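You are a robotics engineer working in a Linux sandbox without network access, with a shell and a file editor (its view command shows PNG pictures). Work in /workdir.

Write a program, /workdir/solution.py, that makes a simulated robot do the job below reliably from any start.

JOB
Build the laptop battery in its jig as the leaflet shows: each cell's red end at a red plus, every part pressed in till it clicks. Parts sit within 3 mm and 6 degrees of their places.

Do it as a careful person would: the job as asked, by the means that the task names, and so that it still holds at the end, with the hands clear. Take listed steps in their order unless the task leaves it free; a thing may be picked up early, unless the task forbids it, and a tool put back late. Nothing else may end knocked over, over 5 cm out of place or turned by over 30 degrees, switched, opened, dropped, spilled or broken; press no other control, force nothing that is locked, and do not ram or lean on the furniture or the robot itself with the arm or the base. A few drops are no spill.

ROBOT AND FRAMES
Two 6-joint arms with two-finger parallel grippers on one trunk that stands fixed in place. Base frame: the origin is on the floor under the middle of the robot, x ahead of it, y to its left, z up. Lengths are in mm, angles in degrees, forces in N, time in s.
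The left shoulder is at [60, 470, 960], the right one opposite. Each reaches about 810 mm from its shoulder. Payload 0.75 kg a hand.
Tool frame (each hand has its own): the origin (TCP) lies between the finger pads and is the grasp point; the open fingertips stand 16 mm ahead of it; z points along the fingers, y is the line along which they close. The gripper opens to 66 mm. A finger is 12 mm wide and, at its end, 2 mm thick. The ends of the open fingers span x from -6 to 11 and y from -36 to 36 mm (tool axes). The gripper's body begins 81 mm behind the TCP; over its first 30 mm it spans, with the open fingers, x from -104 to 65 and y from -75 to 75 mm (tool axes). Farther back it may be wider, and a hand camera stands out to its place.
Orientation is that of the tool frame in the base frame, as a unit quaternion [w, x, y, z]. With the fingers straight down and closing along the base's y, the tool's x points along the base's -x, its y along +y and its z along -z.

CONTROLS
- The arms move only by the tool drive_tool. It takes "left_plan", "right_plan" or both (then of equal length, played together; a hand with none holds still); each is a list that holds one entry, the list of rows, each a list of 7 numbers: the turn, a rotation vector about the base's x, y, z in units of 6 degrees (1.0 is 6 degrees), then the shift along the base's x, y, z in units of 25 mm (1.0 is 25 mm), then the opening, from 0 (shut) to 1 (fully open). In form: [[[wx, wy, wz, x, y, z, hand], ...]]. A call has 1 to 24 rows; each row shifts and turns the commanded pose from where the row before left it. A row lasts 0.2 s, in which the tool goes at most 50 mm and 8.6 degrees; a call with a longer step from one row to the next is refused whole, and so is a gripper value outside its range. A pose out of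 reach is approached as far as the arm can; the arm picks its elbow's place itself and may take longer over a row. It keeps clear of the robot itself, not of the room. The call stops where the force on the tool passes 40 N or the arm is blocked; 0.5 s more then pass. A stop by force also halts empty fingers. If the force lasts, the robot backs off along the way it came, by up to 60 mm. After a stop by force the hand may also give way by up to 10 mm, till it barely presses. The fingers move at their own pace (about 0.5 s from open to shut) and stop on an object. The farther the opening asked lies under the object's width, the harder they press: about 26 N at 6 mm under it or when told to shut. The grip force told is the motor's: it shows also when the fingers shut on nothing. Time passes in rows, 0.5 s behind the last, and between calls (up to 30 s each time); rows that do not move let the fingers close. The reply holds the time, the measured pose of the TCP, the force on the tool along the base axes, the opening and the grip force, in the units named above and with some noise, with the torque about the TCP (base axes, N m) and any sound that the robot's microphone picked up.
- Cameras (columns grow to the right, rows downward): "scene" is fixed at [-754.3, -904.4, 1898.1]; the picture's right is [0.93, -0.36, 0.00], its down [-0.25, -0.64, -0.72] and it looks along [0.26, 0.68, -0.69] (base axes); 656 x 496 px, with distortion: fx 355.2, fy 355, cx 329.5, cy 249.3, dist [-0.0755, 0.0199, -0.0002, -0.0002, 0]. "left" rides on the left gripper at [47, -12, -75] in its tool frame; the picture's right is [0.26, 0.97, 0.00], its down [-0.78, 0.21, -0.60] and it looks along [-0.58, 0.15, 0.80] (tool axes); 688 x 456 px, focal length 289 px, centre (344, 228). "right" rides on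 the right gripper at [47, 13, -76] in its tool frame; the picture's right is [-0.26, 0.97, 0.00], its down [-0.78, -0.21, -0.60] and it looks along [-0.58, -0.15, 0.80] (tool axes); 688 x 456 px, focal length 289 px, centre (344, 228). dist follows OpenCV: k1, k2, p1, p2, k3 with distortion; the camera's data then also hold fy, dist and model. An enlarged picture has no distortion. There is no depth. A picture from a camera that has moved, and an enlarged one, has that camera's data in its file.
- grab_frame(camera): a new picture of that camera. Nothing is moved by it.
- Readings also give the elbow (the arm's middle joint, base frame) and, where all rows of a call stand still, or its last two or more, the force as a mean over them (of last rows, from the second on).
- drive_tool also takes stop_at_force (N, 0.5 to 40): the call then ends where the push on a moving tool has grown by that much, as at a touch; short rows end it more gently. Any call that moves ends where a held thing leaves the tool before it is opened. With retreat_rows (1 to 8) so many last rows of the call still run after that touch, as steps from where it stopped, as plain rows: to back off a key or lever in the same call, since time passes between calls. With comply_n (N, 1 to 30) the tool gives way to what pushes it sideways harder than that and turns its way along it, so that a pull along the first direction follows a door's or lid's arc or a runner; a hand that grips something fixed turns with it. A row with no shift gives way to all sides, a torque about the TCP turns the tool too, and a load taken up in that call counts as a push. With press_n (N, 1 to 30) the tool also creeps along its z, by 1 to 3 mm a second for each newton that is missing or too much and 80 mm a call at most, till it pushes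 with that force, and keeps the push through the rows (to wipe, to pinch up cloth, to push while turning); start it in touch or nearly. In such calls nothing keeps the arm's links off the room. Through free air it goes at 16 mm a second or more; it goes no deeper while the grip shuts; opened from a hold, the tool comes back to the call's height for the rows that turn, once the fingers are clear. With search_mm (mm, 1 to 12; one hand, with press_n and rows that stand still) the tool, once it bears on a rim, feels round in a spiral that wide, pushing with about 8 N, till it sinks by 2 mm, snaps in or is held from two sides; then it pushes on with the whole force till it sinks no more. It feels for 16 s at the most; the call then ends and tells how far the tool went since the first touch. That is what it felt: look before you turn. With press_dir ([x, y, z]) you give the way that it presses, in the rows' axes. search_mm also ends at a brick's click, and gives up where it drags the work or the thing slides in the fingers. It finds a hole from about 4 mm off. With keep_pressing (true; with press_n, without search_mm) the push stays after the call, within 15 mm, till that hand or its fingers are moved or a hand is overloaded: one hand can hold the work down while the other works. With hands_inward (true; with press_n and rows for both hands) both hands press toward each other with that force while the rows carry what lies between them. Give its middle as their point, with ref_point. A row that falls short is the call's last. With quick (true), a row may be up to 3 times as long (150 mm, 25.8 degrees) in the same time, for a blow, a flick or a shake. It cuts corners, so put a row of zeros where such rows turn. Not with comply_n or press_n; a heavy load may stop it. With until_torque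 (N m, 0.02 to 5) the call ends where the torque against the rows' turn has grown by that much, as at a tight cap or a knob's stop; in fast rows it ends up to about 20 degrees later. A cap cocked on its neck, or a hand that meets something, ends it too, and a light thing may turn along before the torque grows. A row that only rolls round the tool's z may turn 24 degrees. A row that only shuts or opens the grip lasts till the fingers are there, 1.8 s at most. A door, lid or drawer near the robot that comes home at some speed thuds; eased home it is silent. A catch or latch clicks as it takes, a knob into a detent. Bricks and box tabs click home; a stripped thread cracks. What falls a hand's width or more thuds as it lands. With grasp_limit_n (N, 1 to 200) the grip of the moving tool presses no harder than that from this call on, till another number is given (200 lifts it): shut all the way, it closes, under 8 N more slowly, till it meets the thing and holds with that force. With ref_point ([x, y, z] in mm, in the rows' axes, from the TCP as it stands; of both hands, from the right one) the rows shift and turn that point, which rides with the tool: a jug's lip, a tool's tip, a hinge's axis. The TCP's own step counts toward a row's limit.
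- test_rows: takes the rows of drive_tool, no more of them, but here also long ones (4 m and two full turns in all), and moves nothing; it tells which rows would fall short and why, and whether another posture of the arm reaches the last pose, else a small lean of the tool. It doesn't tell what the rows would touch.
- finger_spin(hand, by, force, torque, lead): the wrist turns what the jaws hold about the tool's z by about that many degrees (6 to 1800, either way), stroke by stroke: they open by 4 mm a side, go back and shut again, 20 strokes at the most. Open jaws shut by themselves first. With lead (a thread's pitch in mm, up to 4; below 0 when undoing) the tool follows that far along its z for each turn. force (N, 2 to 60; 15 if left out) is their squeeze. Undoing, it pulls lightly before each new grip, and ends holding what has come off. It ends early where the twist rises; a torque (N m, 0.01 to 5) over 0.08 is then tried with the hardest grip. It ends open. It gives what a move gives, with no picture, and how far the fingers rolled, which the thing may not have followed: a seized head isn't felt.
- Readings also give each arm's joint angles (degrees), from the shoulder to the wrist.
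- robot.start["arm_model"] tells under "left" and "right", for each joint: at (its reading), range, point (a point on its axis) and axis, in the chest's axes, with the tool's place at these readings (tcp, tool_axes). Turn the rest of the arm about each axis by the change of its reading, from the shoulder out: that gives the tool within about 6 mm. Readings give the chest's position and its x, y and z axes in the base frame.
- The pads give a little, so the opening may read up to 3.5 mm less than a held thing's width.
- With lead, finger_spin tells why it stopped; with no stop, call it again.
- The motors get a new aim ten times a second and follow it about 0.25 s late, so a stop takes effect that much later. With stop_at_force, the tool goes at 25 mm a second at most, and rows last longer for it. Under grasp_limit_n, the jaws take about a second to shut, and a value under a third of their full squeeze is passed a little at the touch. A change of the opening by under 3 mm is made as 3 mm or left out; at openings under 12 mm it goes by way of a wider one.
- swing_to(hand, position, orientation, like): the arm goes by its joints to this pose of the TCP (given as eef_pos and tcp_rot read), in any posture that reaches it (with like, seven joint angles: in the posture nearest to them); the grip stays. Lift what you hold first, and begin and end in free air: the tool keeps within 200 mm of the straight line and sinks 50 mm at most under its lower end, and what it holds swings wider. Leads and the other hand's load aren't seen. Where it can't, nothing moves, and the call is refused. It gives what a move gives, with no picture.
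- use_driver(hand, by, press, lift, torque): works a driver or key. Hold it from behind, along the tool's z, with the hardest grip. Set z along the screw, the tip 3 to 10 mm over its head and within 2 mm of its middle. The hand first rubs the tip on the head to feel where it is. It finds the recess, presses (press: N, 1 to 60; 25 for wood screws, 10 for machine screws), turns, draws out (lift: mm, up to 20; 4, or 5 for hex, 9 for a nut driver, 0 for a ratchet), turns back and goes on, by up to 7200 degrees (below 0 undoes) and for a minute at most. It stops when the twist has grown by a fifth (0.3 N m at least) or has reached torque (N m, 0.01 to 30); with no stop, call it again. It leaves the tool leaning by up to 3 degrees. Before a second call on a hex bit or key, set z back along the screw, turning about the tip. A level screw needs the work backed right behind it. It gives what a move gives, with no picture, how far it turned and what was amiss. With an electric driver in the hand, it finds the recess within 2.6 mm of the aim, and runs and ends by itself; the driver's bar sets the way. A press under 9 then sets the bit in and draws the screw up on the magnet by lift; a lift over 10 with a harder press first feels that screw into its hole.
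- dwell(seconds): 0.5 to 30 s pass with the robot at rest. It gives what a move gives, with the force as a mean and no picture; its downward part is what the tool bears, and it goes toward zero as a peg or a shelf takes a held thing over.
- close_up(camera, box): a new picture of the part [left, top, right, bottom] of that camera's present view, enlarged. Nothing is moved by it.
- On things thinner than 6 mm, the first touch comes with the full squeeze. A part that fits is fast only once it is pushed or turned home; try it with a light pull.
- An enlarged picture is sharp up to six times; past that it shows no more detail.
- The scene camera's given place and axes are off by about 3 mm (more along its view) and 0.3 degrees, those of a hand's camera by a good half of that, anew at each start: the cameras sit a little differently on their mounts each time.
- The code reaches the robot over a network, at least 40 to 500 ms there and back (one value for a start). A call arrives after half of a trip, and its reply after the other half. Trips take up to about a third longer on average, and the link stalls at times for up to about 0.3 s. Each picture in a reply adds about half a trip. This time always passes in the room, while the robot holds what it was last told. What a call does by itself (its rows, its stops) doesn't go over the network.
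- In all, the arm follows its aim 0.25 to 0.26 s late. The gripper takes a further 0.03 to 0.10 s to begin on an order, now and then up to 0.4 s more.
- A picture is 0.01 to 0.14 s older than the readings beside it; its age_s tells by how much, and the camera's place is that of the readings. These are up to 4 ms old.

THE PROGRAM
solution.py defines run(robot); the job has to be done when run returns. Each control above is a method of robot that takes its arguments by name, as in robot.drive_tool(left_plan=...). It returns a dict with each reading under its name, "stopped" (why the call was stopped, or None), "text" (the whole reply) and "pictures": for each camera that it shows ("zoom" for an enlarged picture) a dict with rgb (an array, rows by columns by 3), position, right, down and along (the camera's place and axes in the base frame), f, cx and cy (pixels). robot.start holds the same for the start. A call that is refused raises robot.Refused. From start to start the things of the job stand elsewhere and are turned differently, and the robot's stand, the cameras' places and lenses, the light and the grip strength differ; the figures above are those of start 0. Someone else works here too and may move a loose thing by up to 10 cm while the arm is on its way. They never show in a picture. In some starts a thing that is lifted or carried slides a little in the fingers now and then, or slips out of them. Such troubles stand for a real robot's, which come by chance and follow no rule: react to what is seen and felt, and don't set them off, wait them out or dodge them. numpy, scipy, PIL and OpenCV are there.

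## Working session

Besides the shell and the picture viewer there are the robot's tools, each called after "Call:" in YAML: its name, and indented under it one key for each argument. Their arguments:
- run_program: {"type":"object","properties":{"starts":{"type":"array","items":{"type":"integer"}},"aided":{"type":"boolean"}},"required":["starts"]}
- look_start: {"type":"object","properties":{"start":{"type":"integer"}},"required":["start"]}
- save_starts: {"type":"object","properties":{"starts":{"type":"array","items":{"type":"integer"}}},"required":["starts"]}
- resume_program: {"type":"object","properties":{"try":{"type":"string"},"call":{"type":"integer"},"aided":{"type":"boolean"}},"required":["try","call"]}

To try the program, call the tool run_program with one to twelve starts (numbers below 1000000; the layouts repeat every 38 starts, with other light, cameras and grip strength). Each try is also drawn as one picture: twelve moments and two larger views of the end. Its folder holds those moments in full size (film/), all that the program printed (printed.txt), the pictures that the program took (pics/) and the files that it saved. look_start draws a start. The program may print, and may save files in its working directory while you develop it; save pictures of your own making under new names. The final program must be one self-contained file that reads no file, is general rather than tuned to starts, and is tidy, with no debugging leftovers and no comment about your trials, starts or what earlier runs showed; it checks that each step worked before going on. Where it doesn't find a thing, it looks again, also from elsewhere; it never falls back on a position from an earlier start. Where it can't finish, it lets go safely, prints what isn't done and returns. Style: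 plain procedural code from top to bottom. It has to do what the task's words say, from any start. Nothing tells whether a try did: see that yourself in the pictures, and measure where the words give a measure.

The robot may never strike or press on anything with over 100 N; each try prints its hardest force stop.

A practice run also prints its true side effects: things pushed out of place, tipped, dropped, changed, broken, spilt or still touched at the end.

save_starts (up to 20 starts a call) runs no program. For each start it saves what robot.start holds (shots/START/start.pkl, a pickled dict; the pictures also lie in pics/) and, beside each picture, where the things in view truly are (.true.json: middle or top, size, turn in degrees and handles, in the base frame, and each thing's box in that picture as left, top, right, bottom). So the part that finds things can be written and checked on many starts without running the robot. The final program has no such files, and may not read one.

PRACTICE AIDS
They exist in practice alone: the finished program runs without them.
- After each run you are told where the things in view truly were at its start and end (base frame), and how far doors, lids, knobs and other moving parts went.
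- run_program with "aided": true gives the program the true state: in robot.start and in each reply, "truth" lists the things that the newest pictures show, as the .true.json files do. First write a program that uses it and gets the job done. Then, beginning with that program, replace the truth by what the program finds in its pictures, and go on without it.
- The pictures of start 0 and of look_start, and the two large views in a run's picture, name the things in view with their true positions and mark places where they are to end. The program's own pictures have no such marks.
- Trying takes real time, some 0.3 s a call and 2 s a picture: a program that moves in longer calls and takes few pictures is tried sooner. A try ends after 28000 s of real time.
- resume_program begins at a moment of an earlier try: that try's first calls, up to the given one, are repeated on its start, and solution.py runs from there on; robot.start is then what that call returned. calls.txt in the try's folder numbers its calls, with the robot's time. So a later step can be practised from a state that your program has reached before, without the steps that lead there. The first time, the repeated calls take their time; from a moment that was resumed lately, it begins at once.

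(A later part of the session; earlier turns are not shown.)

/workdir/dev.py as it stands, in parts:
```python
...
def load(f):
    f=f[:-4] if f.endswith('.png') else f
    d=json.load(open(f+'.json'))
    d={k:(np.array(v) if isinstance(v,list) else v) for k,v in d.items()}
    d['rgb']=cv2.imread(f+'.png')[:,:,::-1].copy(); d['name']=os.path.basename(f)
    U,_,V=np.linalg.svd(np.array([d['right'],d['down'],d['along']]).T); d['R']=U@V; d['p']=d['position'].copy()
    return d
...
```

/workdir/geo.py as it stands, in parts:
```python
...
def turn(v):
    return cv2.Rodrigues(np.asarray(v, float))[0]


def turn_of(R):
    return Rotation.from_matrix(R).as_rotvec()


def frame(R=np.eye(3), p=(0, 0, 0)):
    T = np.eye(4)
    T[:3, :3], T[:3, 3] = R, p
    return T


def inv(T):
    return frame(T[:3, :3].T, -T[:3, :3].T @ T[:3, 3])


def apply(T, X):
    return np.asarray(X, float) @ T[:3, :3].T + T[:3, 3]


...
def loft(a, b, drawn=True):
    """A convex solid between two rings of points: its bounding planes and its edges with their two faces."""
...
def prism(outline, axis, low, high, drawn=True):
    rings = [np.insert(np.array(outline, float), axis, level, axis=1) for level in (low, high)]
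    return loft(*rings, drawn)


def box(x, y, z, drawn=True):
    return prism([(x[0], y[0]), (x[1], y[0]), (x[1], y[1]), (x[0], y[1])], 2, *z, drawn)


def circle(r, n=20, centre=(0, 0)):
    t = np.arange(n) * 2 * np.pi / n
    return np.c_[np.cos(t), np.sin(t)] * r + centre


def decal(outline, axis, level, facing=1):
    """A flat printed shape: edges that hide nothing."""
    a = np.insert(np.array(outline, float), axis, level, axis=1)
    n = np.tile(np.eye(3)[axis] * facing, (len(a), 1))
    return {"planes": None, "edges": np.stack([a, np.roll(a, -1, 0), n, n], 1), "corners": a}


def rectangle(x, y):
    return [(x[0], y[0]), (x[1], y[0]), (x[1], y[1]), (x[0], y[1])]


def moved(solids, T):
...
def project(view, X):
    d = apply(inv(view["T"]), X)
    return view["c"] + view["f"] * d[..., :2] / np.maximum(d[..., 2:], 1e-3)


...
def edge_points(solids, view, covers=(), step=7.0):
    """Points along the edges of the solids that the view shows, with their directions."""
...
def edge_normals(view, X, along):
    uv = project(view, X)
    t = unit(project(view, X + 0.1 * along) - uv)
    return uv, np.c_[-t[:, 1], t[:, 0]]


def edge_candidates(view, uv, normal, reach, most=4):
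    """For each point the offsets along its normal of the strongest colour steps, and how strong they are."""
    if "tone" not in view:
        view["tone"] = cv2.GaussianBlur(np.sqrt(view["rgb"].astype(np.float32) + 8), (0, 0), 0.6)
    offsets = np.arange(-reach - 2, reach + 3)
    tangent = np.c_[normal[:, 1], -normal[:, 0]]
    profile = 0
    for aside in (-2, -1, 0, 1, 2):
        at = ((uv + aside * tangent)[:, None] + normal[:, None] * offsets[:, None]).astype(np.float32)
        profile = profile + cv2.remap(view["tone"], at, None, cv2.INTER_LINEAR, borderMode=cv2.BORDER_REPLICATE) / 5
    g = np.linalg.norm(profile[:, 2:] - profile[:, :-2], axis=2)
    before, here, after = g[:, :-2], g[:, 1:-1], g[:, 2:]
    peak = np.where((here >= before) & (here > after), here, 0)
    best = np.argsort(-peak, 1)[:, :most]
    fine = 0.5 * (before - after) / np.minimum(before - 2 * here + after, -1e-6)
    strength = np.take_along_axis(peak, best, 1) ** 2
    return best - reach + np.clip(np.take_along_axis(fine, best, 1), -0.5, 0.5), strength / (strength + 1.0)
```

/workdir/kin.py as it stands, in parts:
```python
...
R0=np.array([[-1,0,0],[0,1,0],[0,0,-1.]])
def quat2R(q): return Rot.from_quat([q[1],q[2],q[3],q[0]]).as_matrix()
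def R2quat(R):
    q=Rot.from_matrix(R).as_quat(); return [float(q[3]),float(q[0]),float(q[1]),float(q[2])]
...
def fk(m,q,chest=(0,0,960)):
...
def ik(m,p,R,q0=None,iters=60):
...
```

```bash
cd /workdir; python3 - <<'EOF'
s=open('geo.py').read()
s=s.replace('''    if "tone" not in view:
        view["tone"] = cv2.GaussianBlur(np.sqrt(view["rgb"].astype(np.float32) + 8), (0, 0), 0.6)
''','').replace('cv2.remap(view["tone"]','cv2.remap(tone(view)')
s=s.replace('def edge_candidates','''def tone(view):
    kept = view.setdefault("kept", {})
    if "tone" not in kept:
        kept["tone"] = cv2.GaussianBlur(np.sqrt(view["rgb"].astype(np.float32) + 8), (0, 0), 0.6)
    return kept["tone"]


def edge_distances(view):
    """For six directions, each pixel's distance from the nearest edge that runs that way."""
    smooth = cv2.GaussianBlur(tone(view), (0, 0), 0.6)
    if "distances" not in view["kept"]:
        gx, gy = cv2.Sobel(smooth, -1, 1, 0), cv2.Sobel(smooth, -1, 0, 1)
        channel = (gx ** 2 + gy ** 2).argmax(2)[..., None]
        gx, gy = (np.take_along_axis(g, channel, 2)[..., 0] * 25 for g in (gx, gy))
        edges = cv2.Canny(gx.astype(np.int16), gy.astype(np.int16), 30, 55, L2gradient=True) > 0
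        angle = np.arctan2(gy, gx)
        masks = [edges & (np.abs(np.sin(angle - k * np.pi / 6)) < 0.42) for k in range(6)]
        view["kept"]["distances"] = np.stack([cv2.distanceTransform((~m).astype(np.uint8), cv2.DIST_L2, 3)
                                              for m in masks])
    return view["kept"]["distances"]


def edge_candidates''')
s+='''

def nudged(T, about, d):
    """The pose T, turned and shifted by the six numbers d in the frame `about`."""
    return about @ frame(turn(d[:3]), d[3:]) @ inv(about) @ T


def scatter_search(solids, views, about, spread, tries):
    """Of many poses drawn round the present one, the few whose edges lie best on the pictures' edges."""
    rng = np.random.default_rng(0)
    sets = []
    for view in views:
        X, along = edge_points(solids, view, view["covers"])[:2]
        pick = rng.permutation(len(X))[:300]
        if len(pick) > 8:
            normal = edge_normals(view, X[pick], along[pick])[1]
            way = np.round(np.arctan2(normal[:, 1], normal[:, 0]) * 6 / np.pi).astype(int) % 6
            sets.append((view, apply(inv(about), X[pick]), way, edge_distances(view)))
    parents = np.zeros((1, 6))
    if not sets:
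        return parents

    def pixels(view, X, d):
        C = inv(view["T"]) @ about
        R = (C[:3, :3] @ Rotation.from_rotvec(d[:, :3]).as_matrix()).astype(np.float32)
        P = X.astype(np.float32) @ R.transpose(0, 2, 1) + apply(C, d[:, 3:])[:, None].astype(np.float32)
        return P[..., :2] * (np.float32(view["f"]) / np.maximum(P[..., 2:], 1)) + view["c"].astype(np.float32)

    sways = [np.linalg.norm(pixels(v, X, np.diag(spread)) - pixels(v, X, parents), axis=0).mean() for v, X, _, _ in sets]
    for share in (1.0, 0.4, 0.18, 0.08):
        d = parents[rng.integers(len(parents), size=tries)] + rng.normal(size=(tries, 6)) * spread * share
        d[:len(parents)] = parents
        score = -0.004 * ((d / spread) ** 2).sum(1)
        for (view, X, way, distance), sway in zip(sets, sways):
            uv = np.round(pixels(view, X, d)).astype(np.int32)
            h, w = distance.shape[1:]
            inside = (uv >= 0).all(2) & (uv[..., 0] < w) & (uv[..., 1] < h)
            gap = distance[way, uv[..., 1].clip(0, h - 1), uv[..., 0].clip(0, w - 1)]
            width = max(1.2, 0.3 * share * sway)
            score += np.where(inside, 1 / (1 + (gap / width) ** 2), 0.2).mean(1) / len(sets)
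        parents = d[np.argsort(-score)[:max(3, int(40 * share))]]
    return parents


def fit(solids, views, T, about, degrees, mm, tries=1000):
    """Fit a model's pose T to the pictures. It may be off by about so many degrees and mm in the frame `about`.

    Returns the pose, the share of the model's visible edges that were found, how many points of them
    were looked at, and the covariance of the six numbers."""
    spread = np.r_[np.radians(np.broadcast_to(degrees, 3)), np.broadcast_to(mm, 3)]
    d = scatter_search(moved(solids, T), views, about, spread, tries)[0] if tries else np.zeros(6)
    share, seen, A = 0.0, 0, np.diag(spread ** -2)
    for reach, widths in ((7, (3, 2.5, 2)), (5, (2, 1.5, 1.2)), (3, (1.2, 1, 0.9, 0.9))):
        placed, rows = moved(solids, nudged(T, about, d)), []
        for view in views:
            X, along = edge_points(placed, view, view["covers"], 5.0)[:2]
            if len(X):
                uv, normal = edge_normals(view, X, along)
                G = np.stack([((project(view, X + 0.01 * e) - uv) * normal).sum(1) / 0.01 for e in about[:3, :3].T], 1)
                rows.append((np.c_[np.cross(apply(inv(about), X) - d[3:], G), G],
                             *edge_candidates(view, uv, normal, reach)))
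        if not rows:
            break
        J, offset, strength = (np.vstack(part) for part in zip(*rows))
        step = np.zeros(6)
        for width in widths:
            weight = strength * np.exp(-0.5 * ((offset - (J @ step)[:, None]) / width) ** 2)
            weight /= weight.sum(1, keepdims=True) + 0.1
            A = 0.15 * (J.T * weight.sum(1)) @ J + np.diag(spread ** -2)
            step = np.linalg.solve(A, 0.15 * J.T @ (weight * offset).sum(1) - d / spread ** 2)
        d = np.r_[turn_of(turn(step[:3]) @ turn(d[:3])), d[3:] + step[3:]]
        close = np.abs(offset - (J @ step)[:, None]) < 1.2
        share, seen = float(((strength * close).max(1) > 0.15).mean()), len(J)
    return {"T": nudged(T, about, d), "share": share, "seen": seen, "cov": np.linalg.inv(A), "d": d}
'''
open('geo.py','w').write(s)
EOF
cat > t1.py <<'EOF'
from geo import *
import pickle,kin
O,am,log=pickle.load(open('runs/007_start7/log.pkl','rb'))
ims=[]
for tag,h,r,p in log:
    if tag=='finger':
        print(h,r[h+'_width'],p['rgb'].dtype)
        im=(255*(p['rgb']/255.)**0.55).astype(np.uint8); 
        if round(r[h+'_width']) in (66,33,32,34,0): ims.append(im)
cv2.imwrite('/tmp/m.png',np.vstack([np.hstack([ims[i],ims[i+3]]) for i in range(3)])[:,:,::-1])
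EOF
ls runs/007_start7; python3 t1.py
```

```text
calls.txt
film
film.png
log.pkl
pics
printed.txt
solution.py
right 65.9 uint8
right 50.0 uint8
right 33.1 uint8
right 16.9 uint8
right 0.0 uint8
left 65.9 uint8
left 50.0 uint8
left 33.1 uint8
left 16.9 uint8
left 0.0 uint8
```

View /tmp/m.png

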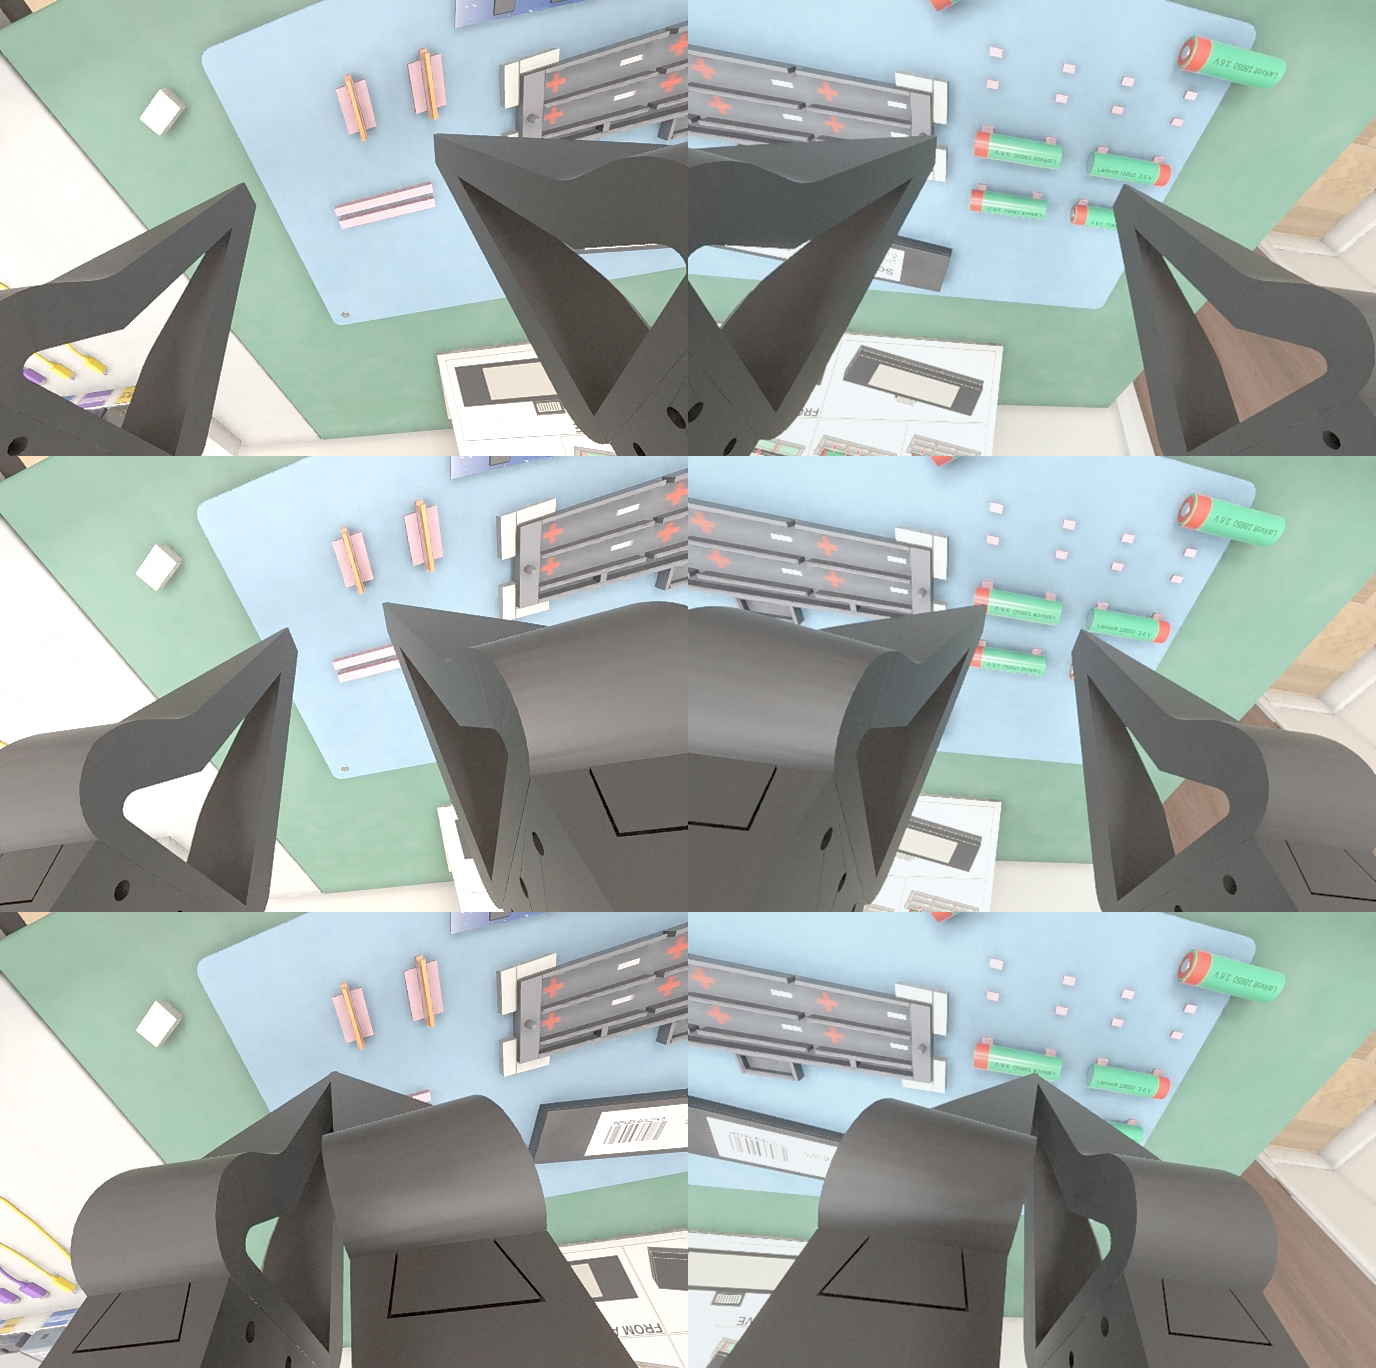

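```bash
cd /workdir; cat > t2.py <<'EOF'
from geo import *
import pickle,kin
O,am,log=pickle.load(open('runs/007_start7/log.pkl','rb'))
def view(p,O=np.zeros(3)):
    U,_,V=np.linalg.svd(np.array([p['right'],p['down'],p['along']]).T)
    return dict(rgb=p['rgb'],f=p['f'],c=np.array([p['cx'],p['cy']]),T=frame(U@V,p['position']-O),covers=[])
F={}
for tag,h,r,p in log:
    v=view(p); M=inv(frame(kin.quat2R(r[h+'_tcp_rot']),r[h+'_eef_pos']))@v['T']
    F.setdefault(h,[]).append(np.r_[M[:3,3],np.degrees(turn_of(M[:3,:3]))])
for h in F: print(h,np.mean(F[h],0).round(3),np.std(F[h],0).round(2))
M=frame(turn(np.radians(np.mean(F['right'],0)[3:])),np.mean(F['right'],0)[:3])
v=dict(f=288.8,c=np.array([344,228.]),T=M)
from scipy.optimize import least_squares
def tri(name,obs):
    f=lambda X:np.concatenate([project(v,[X[0],s*(X[1]+w/2),X[2]])-uv for s,w,uv in obs])
    s=least_squares(f,[0,0,0]); print(name,s.x.round(1),np.abs(s.fun).max().round(1))
tri('tip outer',[(1,65.9,(434,134)),(-1,65.9,(244,183)),(1,33.1,(384,146)),(-1,33.1,(289,171))])
tri('tip lower',[(1,65.9,(435,162)),(-1,65.9,(255,205)),(1,33.1,(385,173)),(-1,33.1,(297,195))])
tri('win apex',[(1,65.9,(455,178)),(-1,65.9,(233,227)),(1,33.1,(400,190)),(-1,33.1,(281,217))])
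tri('win bottom',[(1,65.9,(595,415)),(1,33.1,(492,423)),(-1,33.1,(246,448))])
tri('win knee',[(-1,65.9,(123,329)),(-1,33.1,(185,317)),(1,33.1,(457,270))])
tri('top knee',[(-1,65.9,(100,281)),(-1,33.1,(170,266)),(1,65.9,(555,181)),(1,33.1,(450,206))])
tri('hump in',[(-1,33.1,(120,267)),(-1,0,(245,243)),(1,33.1,(480,197))])
tri('hump end',[(-1,33.1,(100,386)),(-1,0,(225,358)),(1,33.1,(530,320)),(1,0,(342,345))])
tri('hump end out',[(-1,0,(75,372)),(1,0,(547,318))])
EOF
python3 t2.py
```

```text
right [ 48.411  12.509 -76.499 -25.694 -33.378 100.726] [0.16 0.16 0.16 0.06 0.06 0.04]
left [ 47.607 -11.359 -75.588 -31.167 -23.982  72.37 ] [0.16 0.16 0.18 0.08 0.07 0.05]
tip outer [12.4 -0.7 12. ] 1.9
tip lower [ 5.  -1.9  8.4] 2.1
win apex [ 6.4  0.5 -5.9] 4.0
win bottom [-11.7   5.8 -57.1] 2.9
win knee [ 15.7   4.6 -46.7] 13.0
top knee [ 23.9   3.9 -42.4] 16.4
hump in [ 29.8   5.6 -49.5] 6.2
hump end [ 23.7   6.1 -61. ] 5.3
hump end out [ 24.9  23.7 -61.3] 9.2
```

```bash
cd /workdir; cat > mdl.py <<'EOF'
from geo import *
def wall(x,y,top):
    return loft(np.c_[rectangle(x,y),[top-1]*4],np.c_[rectangle((x[0]+1,x[1]-1),(y[0]+1,y[1]-1)),[top]*4])
def shell():
    S=[box((-400,400),(-400,400),(-30,-8),False),box((-28,28),(-117,117),(-1,3),False)]
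    a,b=5.9,1.6
    for y in (-71,0,71):
        for x in (-15.5,6.5):
            S.append(decal(np.array([(a,b),(b,b),(b,a),(-b,a),(-b,b),(-a,b),(-a,-b),(-b,-b),(-b,-a),(b,-a),(b,-b),(a,-b)])+(x,y-22),2,3))
            S.append(decal(rectangle((x-b,x+b),(y+22-a,y+22+a)),2,3))
    for y in ((-104.8,-37.9),(-33.1,33.1),(37.9,104.8)):
        S.append(prism([(-28,0),(-25,0),(-25,11),(-26,12),(-28,12)],1,*y))
        for x in (-6,16):
            S.append(prism([(x,3),(x+3,3),(x+3,11),(x+2,12),(x+1,12),(x,11)],1,*y))
    S.append(prism([(28,0),(25,0),(25,11),(26,12),(28,12)],1,-104.8,104.8))
    S.append(prism([(46,0),(42.8,0),(42.8,8),(44,9),(46,9)],1,-15.9,15.9))
    S.append(box((28,31),(-15.9,15.9),(0,8)))
    for s in (-1,1):
        S.append(box((-28,28),(s*104.8,s*117),(0,12)))
        S.append(box((19,25),(s*60.4,s*64),(3,11)))
        S.append(prism([(s*19,0),(s*15.9,0),(s*15.9,8),(s*17,9),(s*19,9)],0,28,46))
        S.append(prism(circle(2.7,16,(0,s*111)),2,12,17))
        for t in (-1,1):
            S.append(box((t*10,t*37),(s*118.5,s*127),(0,8)))
            S.append(box((t*29.6,t*37),(s*95,s*117.5),(0,8)))
    return S
def fingers(w):
    S=[]
    for s in (-1,1):
        ring=lambda x0,x1,y1,z:[(x0,s*(w/2-1),z),(x1,s*(w/2-1),z),(x1,s*(w/2+y1),z),(x0,s*(w/2+y1),z)]
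        S.append(loft(ring(-7,12.5,4,16),ring(-14,26,19,-42),False))
        S.append(loft(ring(-14,31,26,-42),ring(-14,31,26,-66),False))
    return S
Q0=dict(cx=8.6,cw=2.7,cy=24,cl=4,ch=3,X0=-50,X1=0,X2=50,Y0=180,Y1=270,
  px=-40,py0=-175,py1=-225,pl=15,pg=2.5,pw=8.5,ph=8,hx=45,hy=-210,hl=40,hg=3,hw=10,hh=6,bx0=-105,bx1=195,by=320)
def extras(P):
    p=type('o',(),P); S=[box((p.bx0,p.bx1),(-p.by,p.by),(-8,0))]
    for x in (p.X0,p.X1,p.X2):
        for y in (p.Y0,p.Y1):
            for s in (-1,1):
                for t in (-1,1):
                    S.append(box((x+s*p.cx-p.cw,x+s*p.cx+p.cw),(y+t*p.cy-p.cl,y+t*p.cy+p.cl),(0,p.ch)))
    for s in (-1,1):
        for y in (p.py0,p.py1): S.append(box((p.px-p.pl,p.px+p.pl),(y+s*p.pg,y+s*p.pw),(0,p.ph)))
        S.append(box((p.hx+s*p.hg,p.hx+s*p.hw),(p.hy-p.hl,p.hy+p.hl),(0,p.hh)))
    return S
def view(p,O=np.zeros(3)):
    U,_,V=np.linalg.svd(np.array([p['right'],p['down'],p['along']]).T)
    return dict(rgb=p['rgb'],f=p['f'],c=np.array([p['cx'],p['cy']]),T=frame(U@V,p['position']-O),covers=[])
def overlay(v,S,covers=(),step=2.5,scale=1,col=(255,255,0),im=None):
    if im is None: im=cv2.resize(v['rgb'],None,fx=scale,fy=scale,interpolation=cv2.INTER_CUBIC)
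    X=edge_points(S,v,covers,step)[0]
    for u in (project(v,X)+.5)*scale-.5: im[int(round(u[1])),int(round(u[0]))]=col
    return im
def sheet(ims,cols,f='/tmp/m.png'):
    h=max(i.shape[0] for i in ims);w=max(i.shape[1] for i in ims)
    out=np.zeros((h*((len(ims)+cols-1)//cols),w*cols,3),np.uint8)
    for k,i in enumerate(ims): out[k//cols*h:k//cols*h+i.shape[0],k%cols*w:k%cols*w+i.shape[1]]=i
    cv2.imwrite(f,out[:,:,::-1])
EOF
cat > t3.py <<'EOF'
from mdl import *
import pickle,kin,time
S=shell()+extras(Q0)[:1]
for run in ('007_start7','007_start14'):
    O,am,log=pickle.load(open(f'runs/{run}/log.pkl','rb'))
    out=[]
    for tag,h,r,p in log:
        v=view(p,O); tool=frame(kin.quat2R(r[h+'_tcp_rot']),r[h+'_eef_pos']-O)
        v['covers']=moved(fingers(r[h+'_width']),tool)
        t=time.time()
        f=fit(S,[v],np.eye(4),frame(p=tool[:3,3]),3,6,tries=3000)
        C=inv(f['T']); true=C@tool
        print(h,np.degrees(turn_of(C[:3,:3])).round(1),(true[:3,3]-tool[:3,3]).round(1),round(f['share'],2),f['seen'],round(time.time()-t,2),r[h+'_joint angles'])
        out.append(f)
    pickle.dump(out,open(f'runs/{run}/fits.pkl','wb'))
EOF
python3 t3.py | awk 'NR<=70 && (NR<22 || (NR>35 && NR<50)) || (NR>70 && NR<82)'
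```

```text
right [-0.8  2.3 -3.5] [ 6.9 -7.6  0.6] 0.84 1244 0.35 [62.7, 48.8, 0.0, 49.3, -5.1, 72.1, 96.5]
right [-0.9  2.6 -3.3] [ 5.2 -6.5  0.8] 0.78 1207 0.28 [53.5, 46.1, 0.0, 63.5, 7.3, 64.8, 86.0]
right [-0.8  1.9 -3.7] [ 4.7 -5.1  0.5] 0.83 921 0.28 [52.4, 19.8, 0.0, 90.2, -3.7, 68.7, 59.0]
right [-1.1  0.4 -3.6] [ 3.7 -7.7  4.9] 0.95 174 0.19 [58.9, 56.1, 0.0, 50.2, -19.6, 102.9, 139.6]
right [-0.2  1.1 -4.4] [ 6.7 -6.  -0.5] 0.88 568 0.28 [60.3, 24.1, 0.0, 103.6, -26.6, 44.1, 45.1]
right [-0.7  2.  -3.6] [ 0.7 -2.6  1.5] 0.87 1649 0.3 [51.2, 37.7, 0.0, 76.7, -0.1, 69.5, -40.0]
right [-1.   2.9 -2.7] [ 1.4 -8.3  1. ] 0.86 1117 0.27 [50.4, 42.4, 0.0, 57.5, 15.3, 73.4, 157.2]
right [-0.1  2.5 -3.9] [ 2.5 -6.  -1.9] 0.89 1540 0.27 [60.5, 16.2, 0.0, 104.8, -14.5, 38.5, -59.5]
right [-0.7  1.8 -3.6] [ 2.9 -3.2  1.6] 0.92 818 0.27 [52.4, 34.0, 0.0, 71.3, -3.0, 81.1, -0.1]
right [-0.4  2.  -3.8] [ 3.  -3.3 -0. ] 0.85 613 0.25 [51.8, 15.7, 0.0, 100.9, -5.3, 57.4, 3.6]
right [-1.3  2.7 -2.3] [-0.4 -4.3  5.3] 0.79 1102 0.26 [43.7, 57.4, 0.0, 38.4, 18.3, 98.4, -97.8]
right [-1.1  2.8 -2.6] [-0.9 -3.3  4.8] 0.84 701 0.26 [38.4, 39.5, 0.0, 64.3, 13.5, 88.3, -113.9]
right [-1.1  1.9 -3.1] [ 0.4 -2.3  3.4] 0.85 1682 0.26 [47.6, 51.5, 0.0, 52.0, 5.0, 93.1, -49.6]
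right [-1.1  3.2 -2.6] [ 1.  -7.3  1.9] 0.84 1074 0.25 [47.1, 46.5, 0.0, 61.6, 20.7, 71.9, 160.9]
right [-1.5  2.5 -2.4] [ 4.4 -6.1  1.9] 0.84 1211 0.26 [48.5, 63.0, 0.0, 34.9, 17.5, 88.1, 85.2]
right [-0.3  2.3 -3.8] [-0.  -5.3 -0.6] 0.92 1089 0.26 [54.3, 19.4, 0.0, 100.0, -7.7, 51.0, -73.3]
right [-0.8  3.1 -2.4] [ 0.9 -7.2  0.9] 0.83 1105 0.25 [45.9, 35.2, 0.0, 68.5, 21.6, 68.1, 147.9]
right [-0.7  1.8 -4. ] [ 4.2 -9.7  0.7] 0.86 521 0.24 [60.3, 29.5, 0.0, 80.9, -12.4, 67.8, 151.8]
right [-1.1  2.1 -3.3] [ 5.8 -6.3  1.3] 0.88 1053 0.25 [55.8, 43.5, 0.0, 55.4, 0.5, 82.1, 84.2]
right [-0.7  1.8 -3.8] [-0.4 -6.9  1.4] 0.88 1117 0.25 [57.3, 36.3, 0.0, 68.8, -10.2, 81.5, -110.2]
right [-0.3  1.7 -3.9] [ 0.8 -7.1 -0.1] 0.86 1040 0.26 [64.3, 36.5, 0.0, 71.2, -15.9, 71.2, -81.5]
left [ 1.4 -3.3 -1.8] [ 0.9 -6.   2.8] 0.82 1462 0.27 [64.2, 53.6, 0.0, 47.2, -17.0, 87.8, 101.3]
left [ 1.6 -2.9 -2.2] [ 1.8 -5.   1.7] 0.76 1246 0.25 [59.3, 47.9, 0.0, 60.7, -11.2, 80.2, 128.0]
left [ 1.  -3.1 -2.6] [ 0.5 -6.4  2.6] 0.84 1591 0.26 [61.3, 35.7, 0.0, 78.4, -15.1, 66.5, -34.1]
left [ 1.  -2.1 -3.5] [-7.8 -6.   0.3] 0.82 1483 0.26 [56.2, 24.3, 0.0, 112.3, 15.3, 9.1, 132.4]
left [ 2.  -2.6 -2.7] [ 3.  -4.4  1.3] 0.79 624 0.25 [51.7, 38.6, 0.0, 79.0, -10.3, 75.6, 97.4]
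left [ 1.6 -3.  -2. ] [-0.1 -3.6  0.4] 0.83 1315 0.26 [57.1, 36.1, 0.0, 70.9, 0.1, 66.2, 117.8]
left [ 2.7 -2.5 -2.3] [-0.9 -0.6 -3.4] 0.78 1388 0.27 [39.1, 34.3, 0.0, 82.0, 20.0, 67.5, 30.9]
left [ 1.2 -2.6 -2.8] [ 0.2 -5.   1.3] 0.83 1297 0.27 [55.0, 27.8, 0.0, 91.3, -6.6, 55.8, -101.0]
left [ 2.  -2.2 -2.9] [-4.  -2.  -2.7] 0.8 1427 0.27 [39.3, 26.2, 0.0, 106.0, 32.3, 37.5, -33.8]
left [ 0.8 -2.3 -3.4] [-2.8 -6.6  1.9] 0.83 1303 0.27 [55.9, 21.0, 0.0, 108.3, -12.5, 34.5, -85.5]
left [ 2.1 -2.6 -2.4] [-0.6 -1.9 -0.6] 0.91 1388 0.26 [40.0, 11.0, 0.0, 109.7, 14.1, 48.7, -46.9]
left [ 2.  -2.5 -2.4] [ 1.2 -1.4 -0.8] 0.78 854 0.25 [46.4, 36.8, 0.0, 78.0, 6.2, 72.5, 163.3]
left [ 0.9 -3.1 -2.6] [-0.1 -6.4  2.8] 0.85 1471 0.27 [62.0, 34.5, 0.0, 79.1, -14.6, 64.1, -48.3]
left [ 2.4 -2.3 -1.9] [-3.8 -0.8 -6.3] 0.8 1609 0.27 [38.4, 38.1, 0.0, 73.9, 36.1, 66.5, -142.5]
right [-2.  -3.   5.3] [-1.8  3.2 -1.3] 0.82 1195 0.29 [63.0, 48.5, 0.0, 49.8, -4.7, 71.9, 96.4]
right [-1.6 -2.6  6. ] [-2.3  2.5 -3.4] 0.79 1287 0.26 [53.5, 46.1, 0.0, 63.5, 7.3, 64.7, 86.0]
right [-2.1 -2.1  5.9] [ 1.   2.2 -0.6] 0.81 1080 0.25 [52.5, 19.7, 0.0, 90.5, -4.0, 68.4, 59.3]
right [-1.6  0.1  5. ] [-0.2  3.7  0.7] 0.92 301 0.17 [58.9, 55.8, 0.0, 50.6, -19.5, 102.5, 139.5]
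right [-2.7 -2.3  6.3] [0.7 6.6 0. ] 0.85 635 0.27 [60.4, 24.3, 0.0, 103.4, -26.5, 44.5, 45.1]
right [-1.4 -1.9  6.3] [ 1.7  2.4 -1.6] 0.85 1688 0.27 [51.1, 37.5, 0.0, 77.2, 0.0, 69.0, -40.1]
right [-1.2 -3.2  5.4] [-2.8  3.  -3.9] 0.88 1281 0.25 [50.4, 42.7, 0.0, 56.8, 15.1, 73.9, 157.6]
right [-2.4 -3.2  6.2] [-0.   6.6  0.8] 0.88 1480 0.25 [60.4, 16.0, 0.0, 105.0, -14.1, 38.2, -59.4]
right [-1.6 -1.7  5.7] [ 2.1  1.8 -0.9] 0.92 975 0.25 [52.4, 34.1, 0.0, 71.2, -2.8, 81.2, -0.1]
right [-2.1 -2.3  6.2] [ 1.8  2.6 -0.6] 0.82 779 0.25 [51.6, 15.7, 0.0, 100.8, -5.0, 57.5, 3.5]
right [-0.3 -2.1  5. ] [-0.9  2.2 -5.6] 0.79 1102 0.26 [43.7, 57.6, 0.0, 38.0, 18.3, 98.7, -97.6]
```

```bash
cd /workdir; cat > t4.py <<'EOF'
from mdl import *
import pickle,kin
from scipy.optimize import least_squares
np.set_printoptions(suppress=True,linewidth=200,precision=2)
J6=[0,1,3,4,5,6]
for run in ('007_start7','007_start14'):
    O,am,log=pickle.load(open(f'runs/{run}/log.pkl','rb')); fits=pickle.load(open(f'runs/{run}/fits.pkl','rb'))
    for hand in ('right','left'):
        D=[]
        for (tag,h,r,p),f in zip(log,fits):
            if h!=hand or f['seen']<600 or f['share']<.7 or tag!='cal': continue
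            tool=frame(kin.quat2R(r[h+'_tcp_rot']),r[h+'_eef_pos'])
            true=frame(p=O)@inv(f['T'])@frame(p=-O)@tool
            q=np.array(r[h+'_joint angles'])
            pp,RR,pts,axs=kin.fk(am[h],q)
            # gravity torques, rough masses
            ms=[(2,(pts[1]+pts[3])/2,.8),(3,(pts[3]+pts[4])/2,.4),(4,(pts[4]+pts[5])/2,.4),(5,pts[6],.2),(6,pp+RR@[0,0,-90],.7)]
            tau=np.array([sum(axs[j]@np.cross(c-pts[j],[0,0,-9.81*m])/1000 for k,c,m in ms if k>=j) for j in range(7)])
            D.append((q,tool,true,tau,pts,axs,np.linalg.norm(pp-tool[:3,3])))
        print(run,hand,len(D),'fk err',np.max([d[-1] for d in D]).round(2))
        for name,use in (('joints',[0]),('joints+mount',[0,1]),('j+m+base',[0,1,2]),('j+m+sag',[0,1,3]),('all',[0,1,2,3])):
            def res(x):
                x=x.reshape(4,6)*np.isin(range(4),use)[:,None]; out=[]
                for q,tool,true,tau,pts,axs,_ in D:
                    dq=np.zeros(7); dq[J6]=x[0]+x[3]*tau[J6]
                    a,b=kin.fk(am[hand],q)[:2]; c,d=kin.fk(am[hand],q+dq)[:2]
                    T=frame(d,c)@inv(frame(b,a))@tool@frame(turn(np.radians(x[1,:3])),x[1,3:])
                    T=frame(p=O)@frame(turn(np.radians(x[2,:3])),x[2,3:])@frame(p=-O)@T
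                    out.append(np.r_[3*np.degrees(turn_of(T[:3,:3]@true[:3,:3].T)),T[:3,3]-true[:3,3]])
                return np.r_[np.ravel(out),x.ravel()*.05]
            s=least_squares(res,np.zeros(24)); e=s.fun[:-24].reshape(-1,6)
            print('  ',name,'rms deg',e[:,:3].std(0)/3,'mm',np.sqrt((e[:,3:]**2).mean(0)),*[s.x.reshape(4,6)[u] for u in use])
EOF
python3 t4.py
```

```text
007_start7 right 26 fk err 0.83
   joints rms deg [0.27 0.16 0.12] mm [2.17 1.76 0.79] [-1.    0.57 -1.2   1.28  2.42  2.17]
   joints+mount rms deg [0.22 0.12 0.1 ] mm [0.65 0.94 0.51] [-1.06  0.52 -1.04  1.33  2.37  5.12] [-0.03 -0.23 -3.03 -2.51  1.05 -0.41]
   j+m+base rms deg [0.06 0.08 0.06] mm [0.32 0.16 0.27] [-0.91 -0.3  -0.08  1.15  2.14  4.14] [ 0.01 -0.18 -1.36 -2.76  1.15  0.25] [-0.02  0.27  0.52  1.31  1.89 -1.82]
   j+m+sag rms deg [0.29 0.11 0.08] mm [0.51 0.74 0.33] [-1.06  0.87 -0.49  1.31  2.39  3.55] [-0.04 -0.26 -1.43 -2.61  0.99 -0.79] [-0.   -0.03 -0.16 -0.47  0.27  0.14]
   all rms deg [0.05 0.07 0.06] mm [0.31 0.17 0.23] [-0.91 -0.86  0.35  1.17  2.24  4.05] [-0.   -0.19 -1.29 -2.8   1.15 -0.03] [-0.25  0.42  0.52  0.85  1.15 -5.66] [-0.    0.02 -0.11 -0.17 -0.05 -0.04]
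007_start7 left 26 fk err 0.79
   joints rms deg [0.19 0.25 0.12] mm [0.54 0.7  0.38] [ 1.45  0.21 -0.3  -3.53 -0.44  0.47]
   joints+mount rms deg [0.11 0.16 0.08] mm [0.62 0.35 0.27] [ 1.43  0.42 -0.34 -3.51 -0.51  3.84] [-0.22 -0.13  3.39 -0.23 -0.28 -1.8 ]
   j+m+base rms deg [0.1  0.1  0.04] mm [0.27 0.2  0.25] [ 1.38 -0.11  0.08 -3.49 -0.73  2.24] [-0.2  -0.14  2.09 -0.17 -0.08 -1.19] [ 0.34  0.16  0.28 -0.09 -0.17 -2.23]
   j+m+sag rms deg [0.1  0.18 0.06] mm [0.55 0.32 0.29] [ 1.42  0.4   0.05 -3.5  -0.52  4.2 ] [-0.23 -0.12  3.75 -0.21 -0.28 -1.96] [ 0.    0.   -0.11 -0.15 -0.03  0.08]
   all rms deg [0.09 0.11 0.04] mm [0.25 0.2  0.25] [ 1.38 -0.51  0.15 -3.49 -0.66  2.3 ] [-0.19 -0.14  2.18 -0.17 -0.1  -1.46] [ 0.58  0.35  0.31 -0.8   0.84 -5.75] [ 0.    0.01 -0.03 -0.25 -0.    0.08]
007_start14 right 29 fk err 0.77
   joints rms deg [0.11 0.12 0.06] mm [0.92 0.73 0.36] [ 1.19  0.64 -0.77 -2.84  0.12 -3.89]
   joints+mount rms deg [0.08 0.11 0.05] mm [0.42 0.22 0.31] [ 1.21  0.49 -0.71 -2.83  0.14  1.16] [ 0.1  -0.03 -5.03  0.26 -0.95  1.13]
   j+m+base rms deg [0.06 0.08 0.04] mm [0.2  0.17 0.29] [ 1.18  0.07 -0.56 -2.86  0.19 -1.19] [ 0.1  -0.05 -3.01  0.38 -1.1   0.84] [-0.18  0.15 -0.31 -0.1   0.11 -3.55]
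   j+m+sag rms deg [0.07 0.12 0.05] mm [0.39 0.23 0.27] [ 1.22  0.58 -0.44 -2.84  0.16  1.08] [ 0.11 -0.03 -4.94  0.23 -0.97  1.17] [ 0.   -0.01 -0.08  0.03  0.08  0.12]
   all rms deg [0.06 0.07 0.05] mm [0.19 0.17 0.26] [ 1.17 -0.45 -0.33 -2.84  0.26 -0.96] [ 0.1  -0.06 -3.27  0.36 -1.1   0.52] [-0.47  0.34 -0.33 -0.78 -0.94 -7.91] [-0.    0.02 -0.07 -0.25 -0.   -0.03]
007_start14 left 27 fk err 1.15
   joints rms deg [0.15 0.2  0.09] mm [1.5  1.63 0.84] [-0.26 -0.59  0.84  1.43 -1.07 -3.66]
   joints+mount rms deg [0.09 0.1  0.05] mm [0.43 0.51 0.45] [-0.3  -0.43  0.66  1.45 -1.   -0.85] [-0.22  0.03  2.85  1.69 -1.54 -0.56]
   j+m+base rms deg [0.08 0.1  0.05] mm [0.25 0.2  0.26] [-0.29  0.07 -0.    1.42 -0.89 -3.4 ] [-0.21  0.04  0.44  1.55 -1.82 -0.42] [ 0.    0.01  0.17 -1.32  1.93  1.33]
   j+m+sag rms deg [0.11 0.11 0.05] mm [0.35 0.38 0.31] [-0.3  -0.86  0.79  1.43 -0.98 -2.75] [-0.2   0.03  0.94  1.58 -1.63 -0.23] [ 0.    0.05 -0.03  0.27 -0.18  0.4 ]
   all rms deg [0.08 0.1  0.05] mm [0.25 0.2  0.25] [-0.29 -0.2   0.12  1.43 -0.85 -3.59] [-0.21  0.04  0.26  1.55 -1.83 -0.64] [ 0.16  0.12  0.17 -1.75  2.55 -1.03] [ 0.    0.01 -0.04 -0.17 -0.05  0.26]
```

```bash
cd /workdir
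cat kin.py > solution.py; cat >> solution.py <<'EOF'
import time,pickle
def run(robot):
    s=robot.start
    rng=np.random.default_rng(2)
    log=[];pics=[]
    cmd={h:(np.array(s[h+'_eef_pos']),quat2R(s[h+'_tcp_rot'])) for h in('left','right')}
    def rows(h,p,R,n):
        p0,Ra=cmd[h]; w=Rot.from_matrix(R@Ra.T).as_rotvec(degrees=True); cmd[h]=(p,R)
        return [[*(w/6/n).tolist(),*((p-p0)/25/n).tolist(),1]]*n
    def keep(r): return {k:v for k,v in r.items() if k not in('text','truth','pictures')}
    for i in range(70):
        tg={};n=1
        for h in cmd:
            sg=1 if h=='left' else -1
            while True:
                if i%5==0:
                    p=np.array([rng.uniform(250,600),sg*rng.uniform(130,450),rng.uniform(815,900)])
                    R=(Rot.from_rotvec(np.r_[rng.normal(0,15,2),0],degrees=True)*Rot.from_euler('z',rng.uniform(-50,50),degrees=True)).as_matrix()@R0
                else:
                    k=rng.choice([.3,1])
                    p=cmd[h][0]+rng.normal(0,15*k,3); R=Rot.from_rotvec(rng.normal(0,4*k,3),degrees=True).as_matrix()@cmd[h][1]
                q,e=ik(s['arm_model'][h],p,R)
                if e<1 and q[1]<64 and q[5]>25 and p[2]>805 and p[1]*sg>110 and R[2,2]<-.75: break
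            tg[h]=(p,R); n=max(n,int(np.linalg.norm(p-cmd[h][0])/30)+1,int(np.degrees(Rot.from_matrix(R@cmd[h][1].T).magnitude())/6)+1)
        n=min(n,24)
        r=robot.drive_tool(**{h+'_plan':[rows(h,*tg[h],n)] for h in cmd})
        r2=robot.dwell(seconds=0.6)
        r3=robot.dwell(seconds=1.0)
        log.append((dict(cmd),keep(r),keep(r2),keep(r3)))
        if r['stopped']: print(r['text'])
    pickle.dump((s['arm_model'],log),open('log.pkl','wb'))
    robot.swing_to(hand='left',position=[300,300,950],orientation=R2quat(R0))
    for yaw in (0,90,-90,45):
        Rr=Rot.from_euler('z',yaw,degrees=True).as_matrix()@R0
        robot.swing_to(hand='right',position=[330,-80,880],orientation=R2quat(Rr))
        if yaw==0:
            Rl=Rot.from_euler('xz',[-0,-90],degrees=True).as_matrix()@Rot.from_euler('y',-72,degrees=True).as_matrix()@R0
            try: robot.swing_to(hand='left',position=[330,90,900],orientation=R2quat(Rl))
            except robot.Refused as e: print(e)
        r=robot.dwell(seconds=.5)
        p=robot.grab_frame(camera='left')['pictures']['left']
        d=np.array(r['right_eef_pos'])+[0,0,25]-p['position']; u=p['cx']+p['f']*(d@p['right'])/(d@p['along']);v=p['cy']+p['f']*(d@p['down'])/(d@p['along'])
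        v=max(v,76)
        z=robot.close_up(camera='left',box=[u-114,v-76,u+114,v+76])['pictures']['zoom']
        pics.append((keep(r),p,z))
    pickle.dump(pics,open('pics.pkl','wb'))
EOF
```

```text
(no output)
```

Call:
run_program:
  starts: [7,3]

```text
start 7: the program ran to its end; ended at 366 s after 228 calls; force stops 0; side effects: none; picture: runs/008_start7/film.png
truly, at the start (base frame, mm): controller board middle [300.0, -71.0, 750.0], turned 83.0 degrees; battery connector middle [289.0, -345.0, 745.0], turned -67.0 degrees; contact plate middle [328.0, -153.0, 757.0], turned -90.0 degrees; contact plate middle [328.0, -203.0, 757.0], turned -90.0 degrees; battery cell middle [285.0, 327.0, 757.0], turned -90.0 degrees; battery cell middle [368.0, 292.0, 757.0], turned 90.0 degrees; battery cell middle [418.0, 292.0, 757.0], turned -90.0 degrees; battery cell middle [269.0, 166.0, 757.0], turned -58.0 degrees; battery cell middle [368.0, 202.0, 757.0], turned -90.0 degrees; battery cell middle [418.0, 202.0, 757.0], turned -90.0 degrees; battery lid middle [492.0, 36.0, 755.0], turned -100.0 degrees; battery shell middle [377.0, 22.0, 758.0], turned -90.0 degrees; battery parts board middle [413.0, 22.0, 748.0], turned -90.0 degrees
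truly, at the end (base frame, mm): controller board middle [300.0, -71.0, 750.0], turned 83.0 degrees; battery connector middle [289.0, -345.0, 745.0], turned -67.0 degrees; contact plate middle [328.0, -153.0, 757.0], turned -90.0 degrees; contact plate middle [328.0, -203.0, 757.0], turned -90.0 degrees; battery cell middle [285.0, 327.0, 757.0], turned -90.0 degrees; battery cell middle [368.0, 292.0, 757.0], turned 90.0 degrees; battery cell middle [418.0, 292.0, 757.0], turned -90.0 degrees; battery cell middle [368.0, 202.0, 757.0], turned -90.0 degrees; battery cell middle [418.0, 202.0, 757.0], turned -90.0 degrees; battery lid middle [492.0, 36.0, 755.0], turned -100.0 degrees; battery shell middle [377.0, 22.0, 758.0], turned -90.0 degrees; battery parts board middle [413.0, 22.0, 748.0], turned -90.0 degrees; battery leaflet middle [760.0, 19.0, 873.0], turned -92.0 degrees

start 3: the program ran to its end; ended at 318 s after 228 calls; force stops 0; side effects: none; picture: runs/008_start3/film.png
truly, at the start (base frame, mm): controller board middle [520.0, -414.0, 750.0], turned -161.0 degrees; battery connector middle [507.0, -341.0, 753.0], turned 42.0 degrees; contact plate middle [378.0, -303.0, 757.0], turned -90.0 degrees; contact plate middle [378.0, -353.0, 757.0], turned -90.0 degrees; battery cell middle [319.0, 207.0, 754.0], turned 113.0 degrees; battery cell middle [418.0, 142.0, 757.0], turned 90.0 degrees; battery cell middle [433.0, 240.0, 749.0], turned -113.0 degrees; battery cell middle [368.0, 52.0, 757.0], turned 90.0 degrees; battery cell middle [418.0, 52.0, 757.0], turned -90.0 degrees; battery cell middle [508.0, 39.0, 757.0], turned -27.0 degrees; battery lid middle [584.0, -177.0, 755.0], turned -65.0 degrees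; battery shell middle [427.0, -128.0, 758.0], turned -90.0 degrees; battery parts board middle [463.0, -128.0, 748.0], turned -90.0 degrees
truly, at the end (base frame, mm): controller board middle [520.0, -414.0, 750.0], turned -161.0 degrees; battery connector middle [507.0, -341.0, 753.0], turned 42.0 degrees; contact plate middle [378.0, -303.0, 757.0], turned -90.0 degrees; contact plate middle [378.0, -353.0, 757.0], turned -90.0 degrees; battery cell middle [418.0, 142.0, 757.0], turned 90.0 degrees; battery cell middle [433.0, 240.0, 749.0], turned -113.0 degrees; battery cell middle [368.0, 52.0, 757.0], turned 90.0 degrees; battery cell middle [418.0, 52.0, 757.0], turned -90.0 degrees; battery cell middle [508.0, 39.0, 757.0], turned -27.0 degrees; battery lid middle [584.0, -177.0, 755.0], turned -65.0 degrees; battery shell middle [427.0, -128.0, 758.0], turned -90.0 degrees; battery parts board middle [463.0, -128.0, 748.0], turned -90.0 degrees
```

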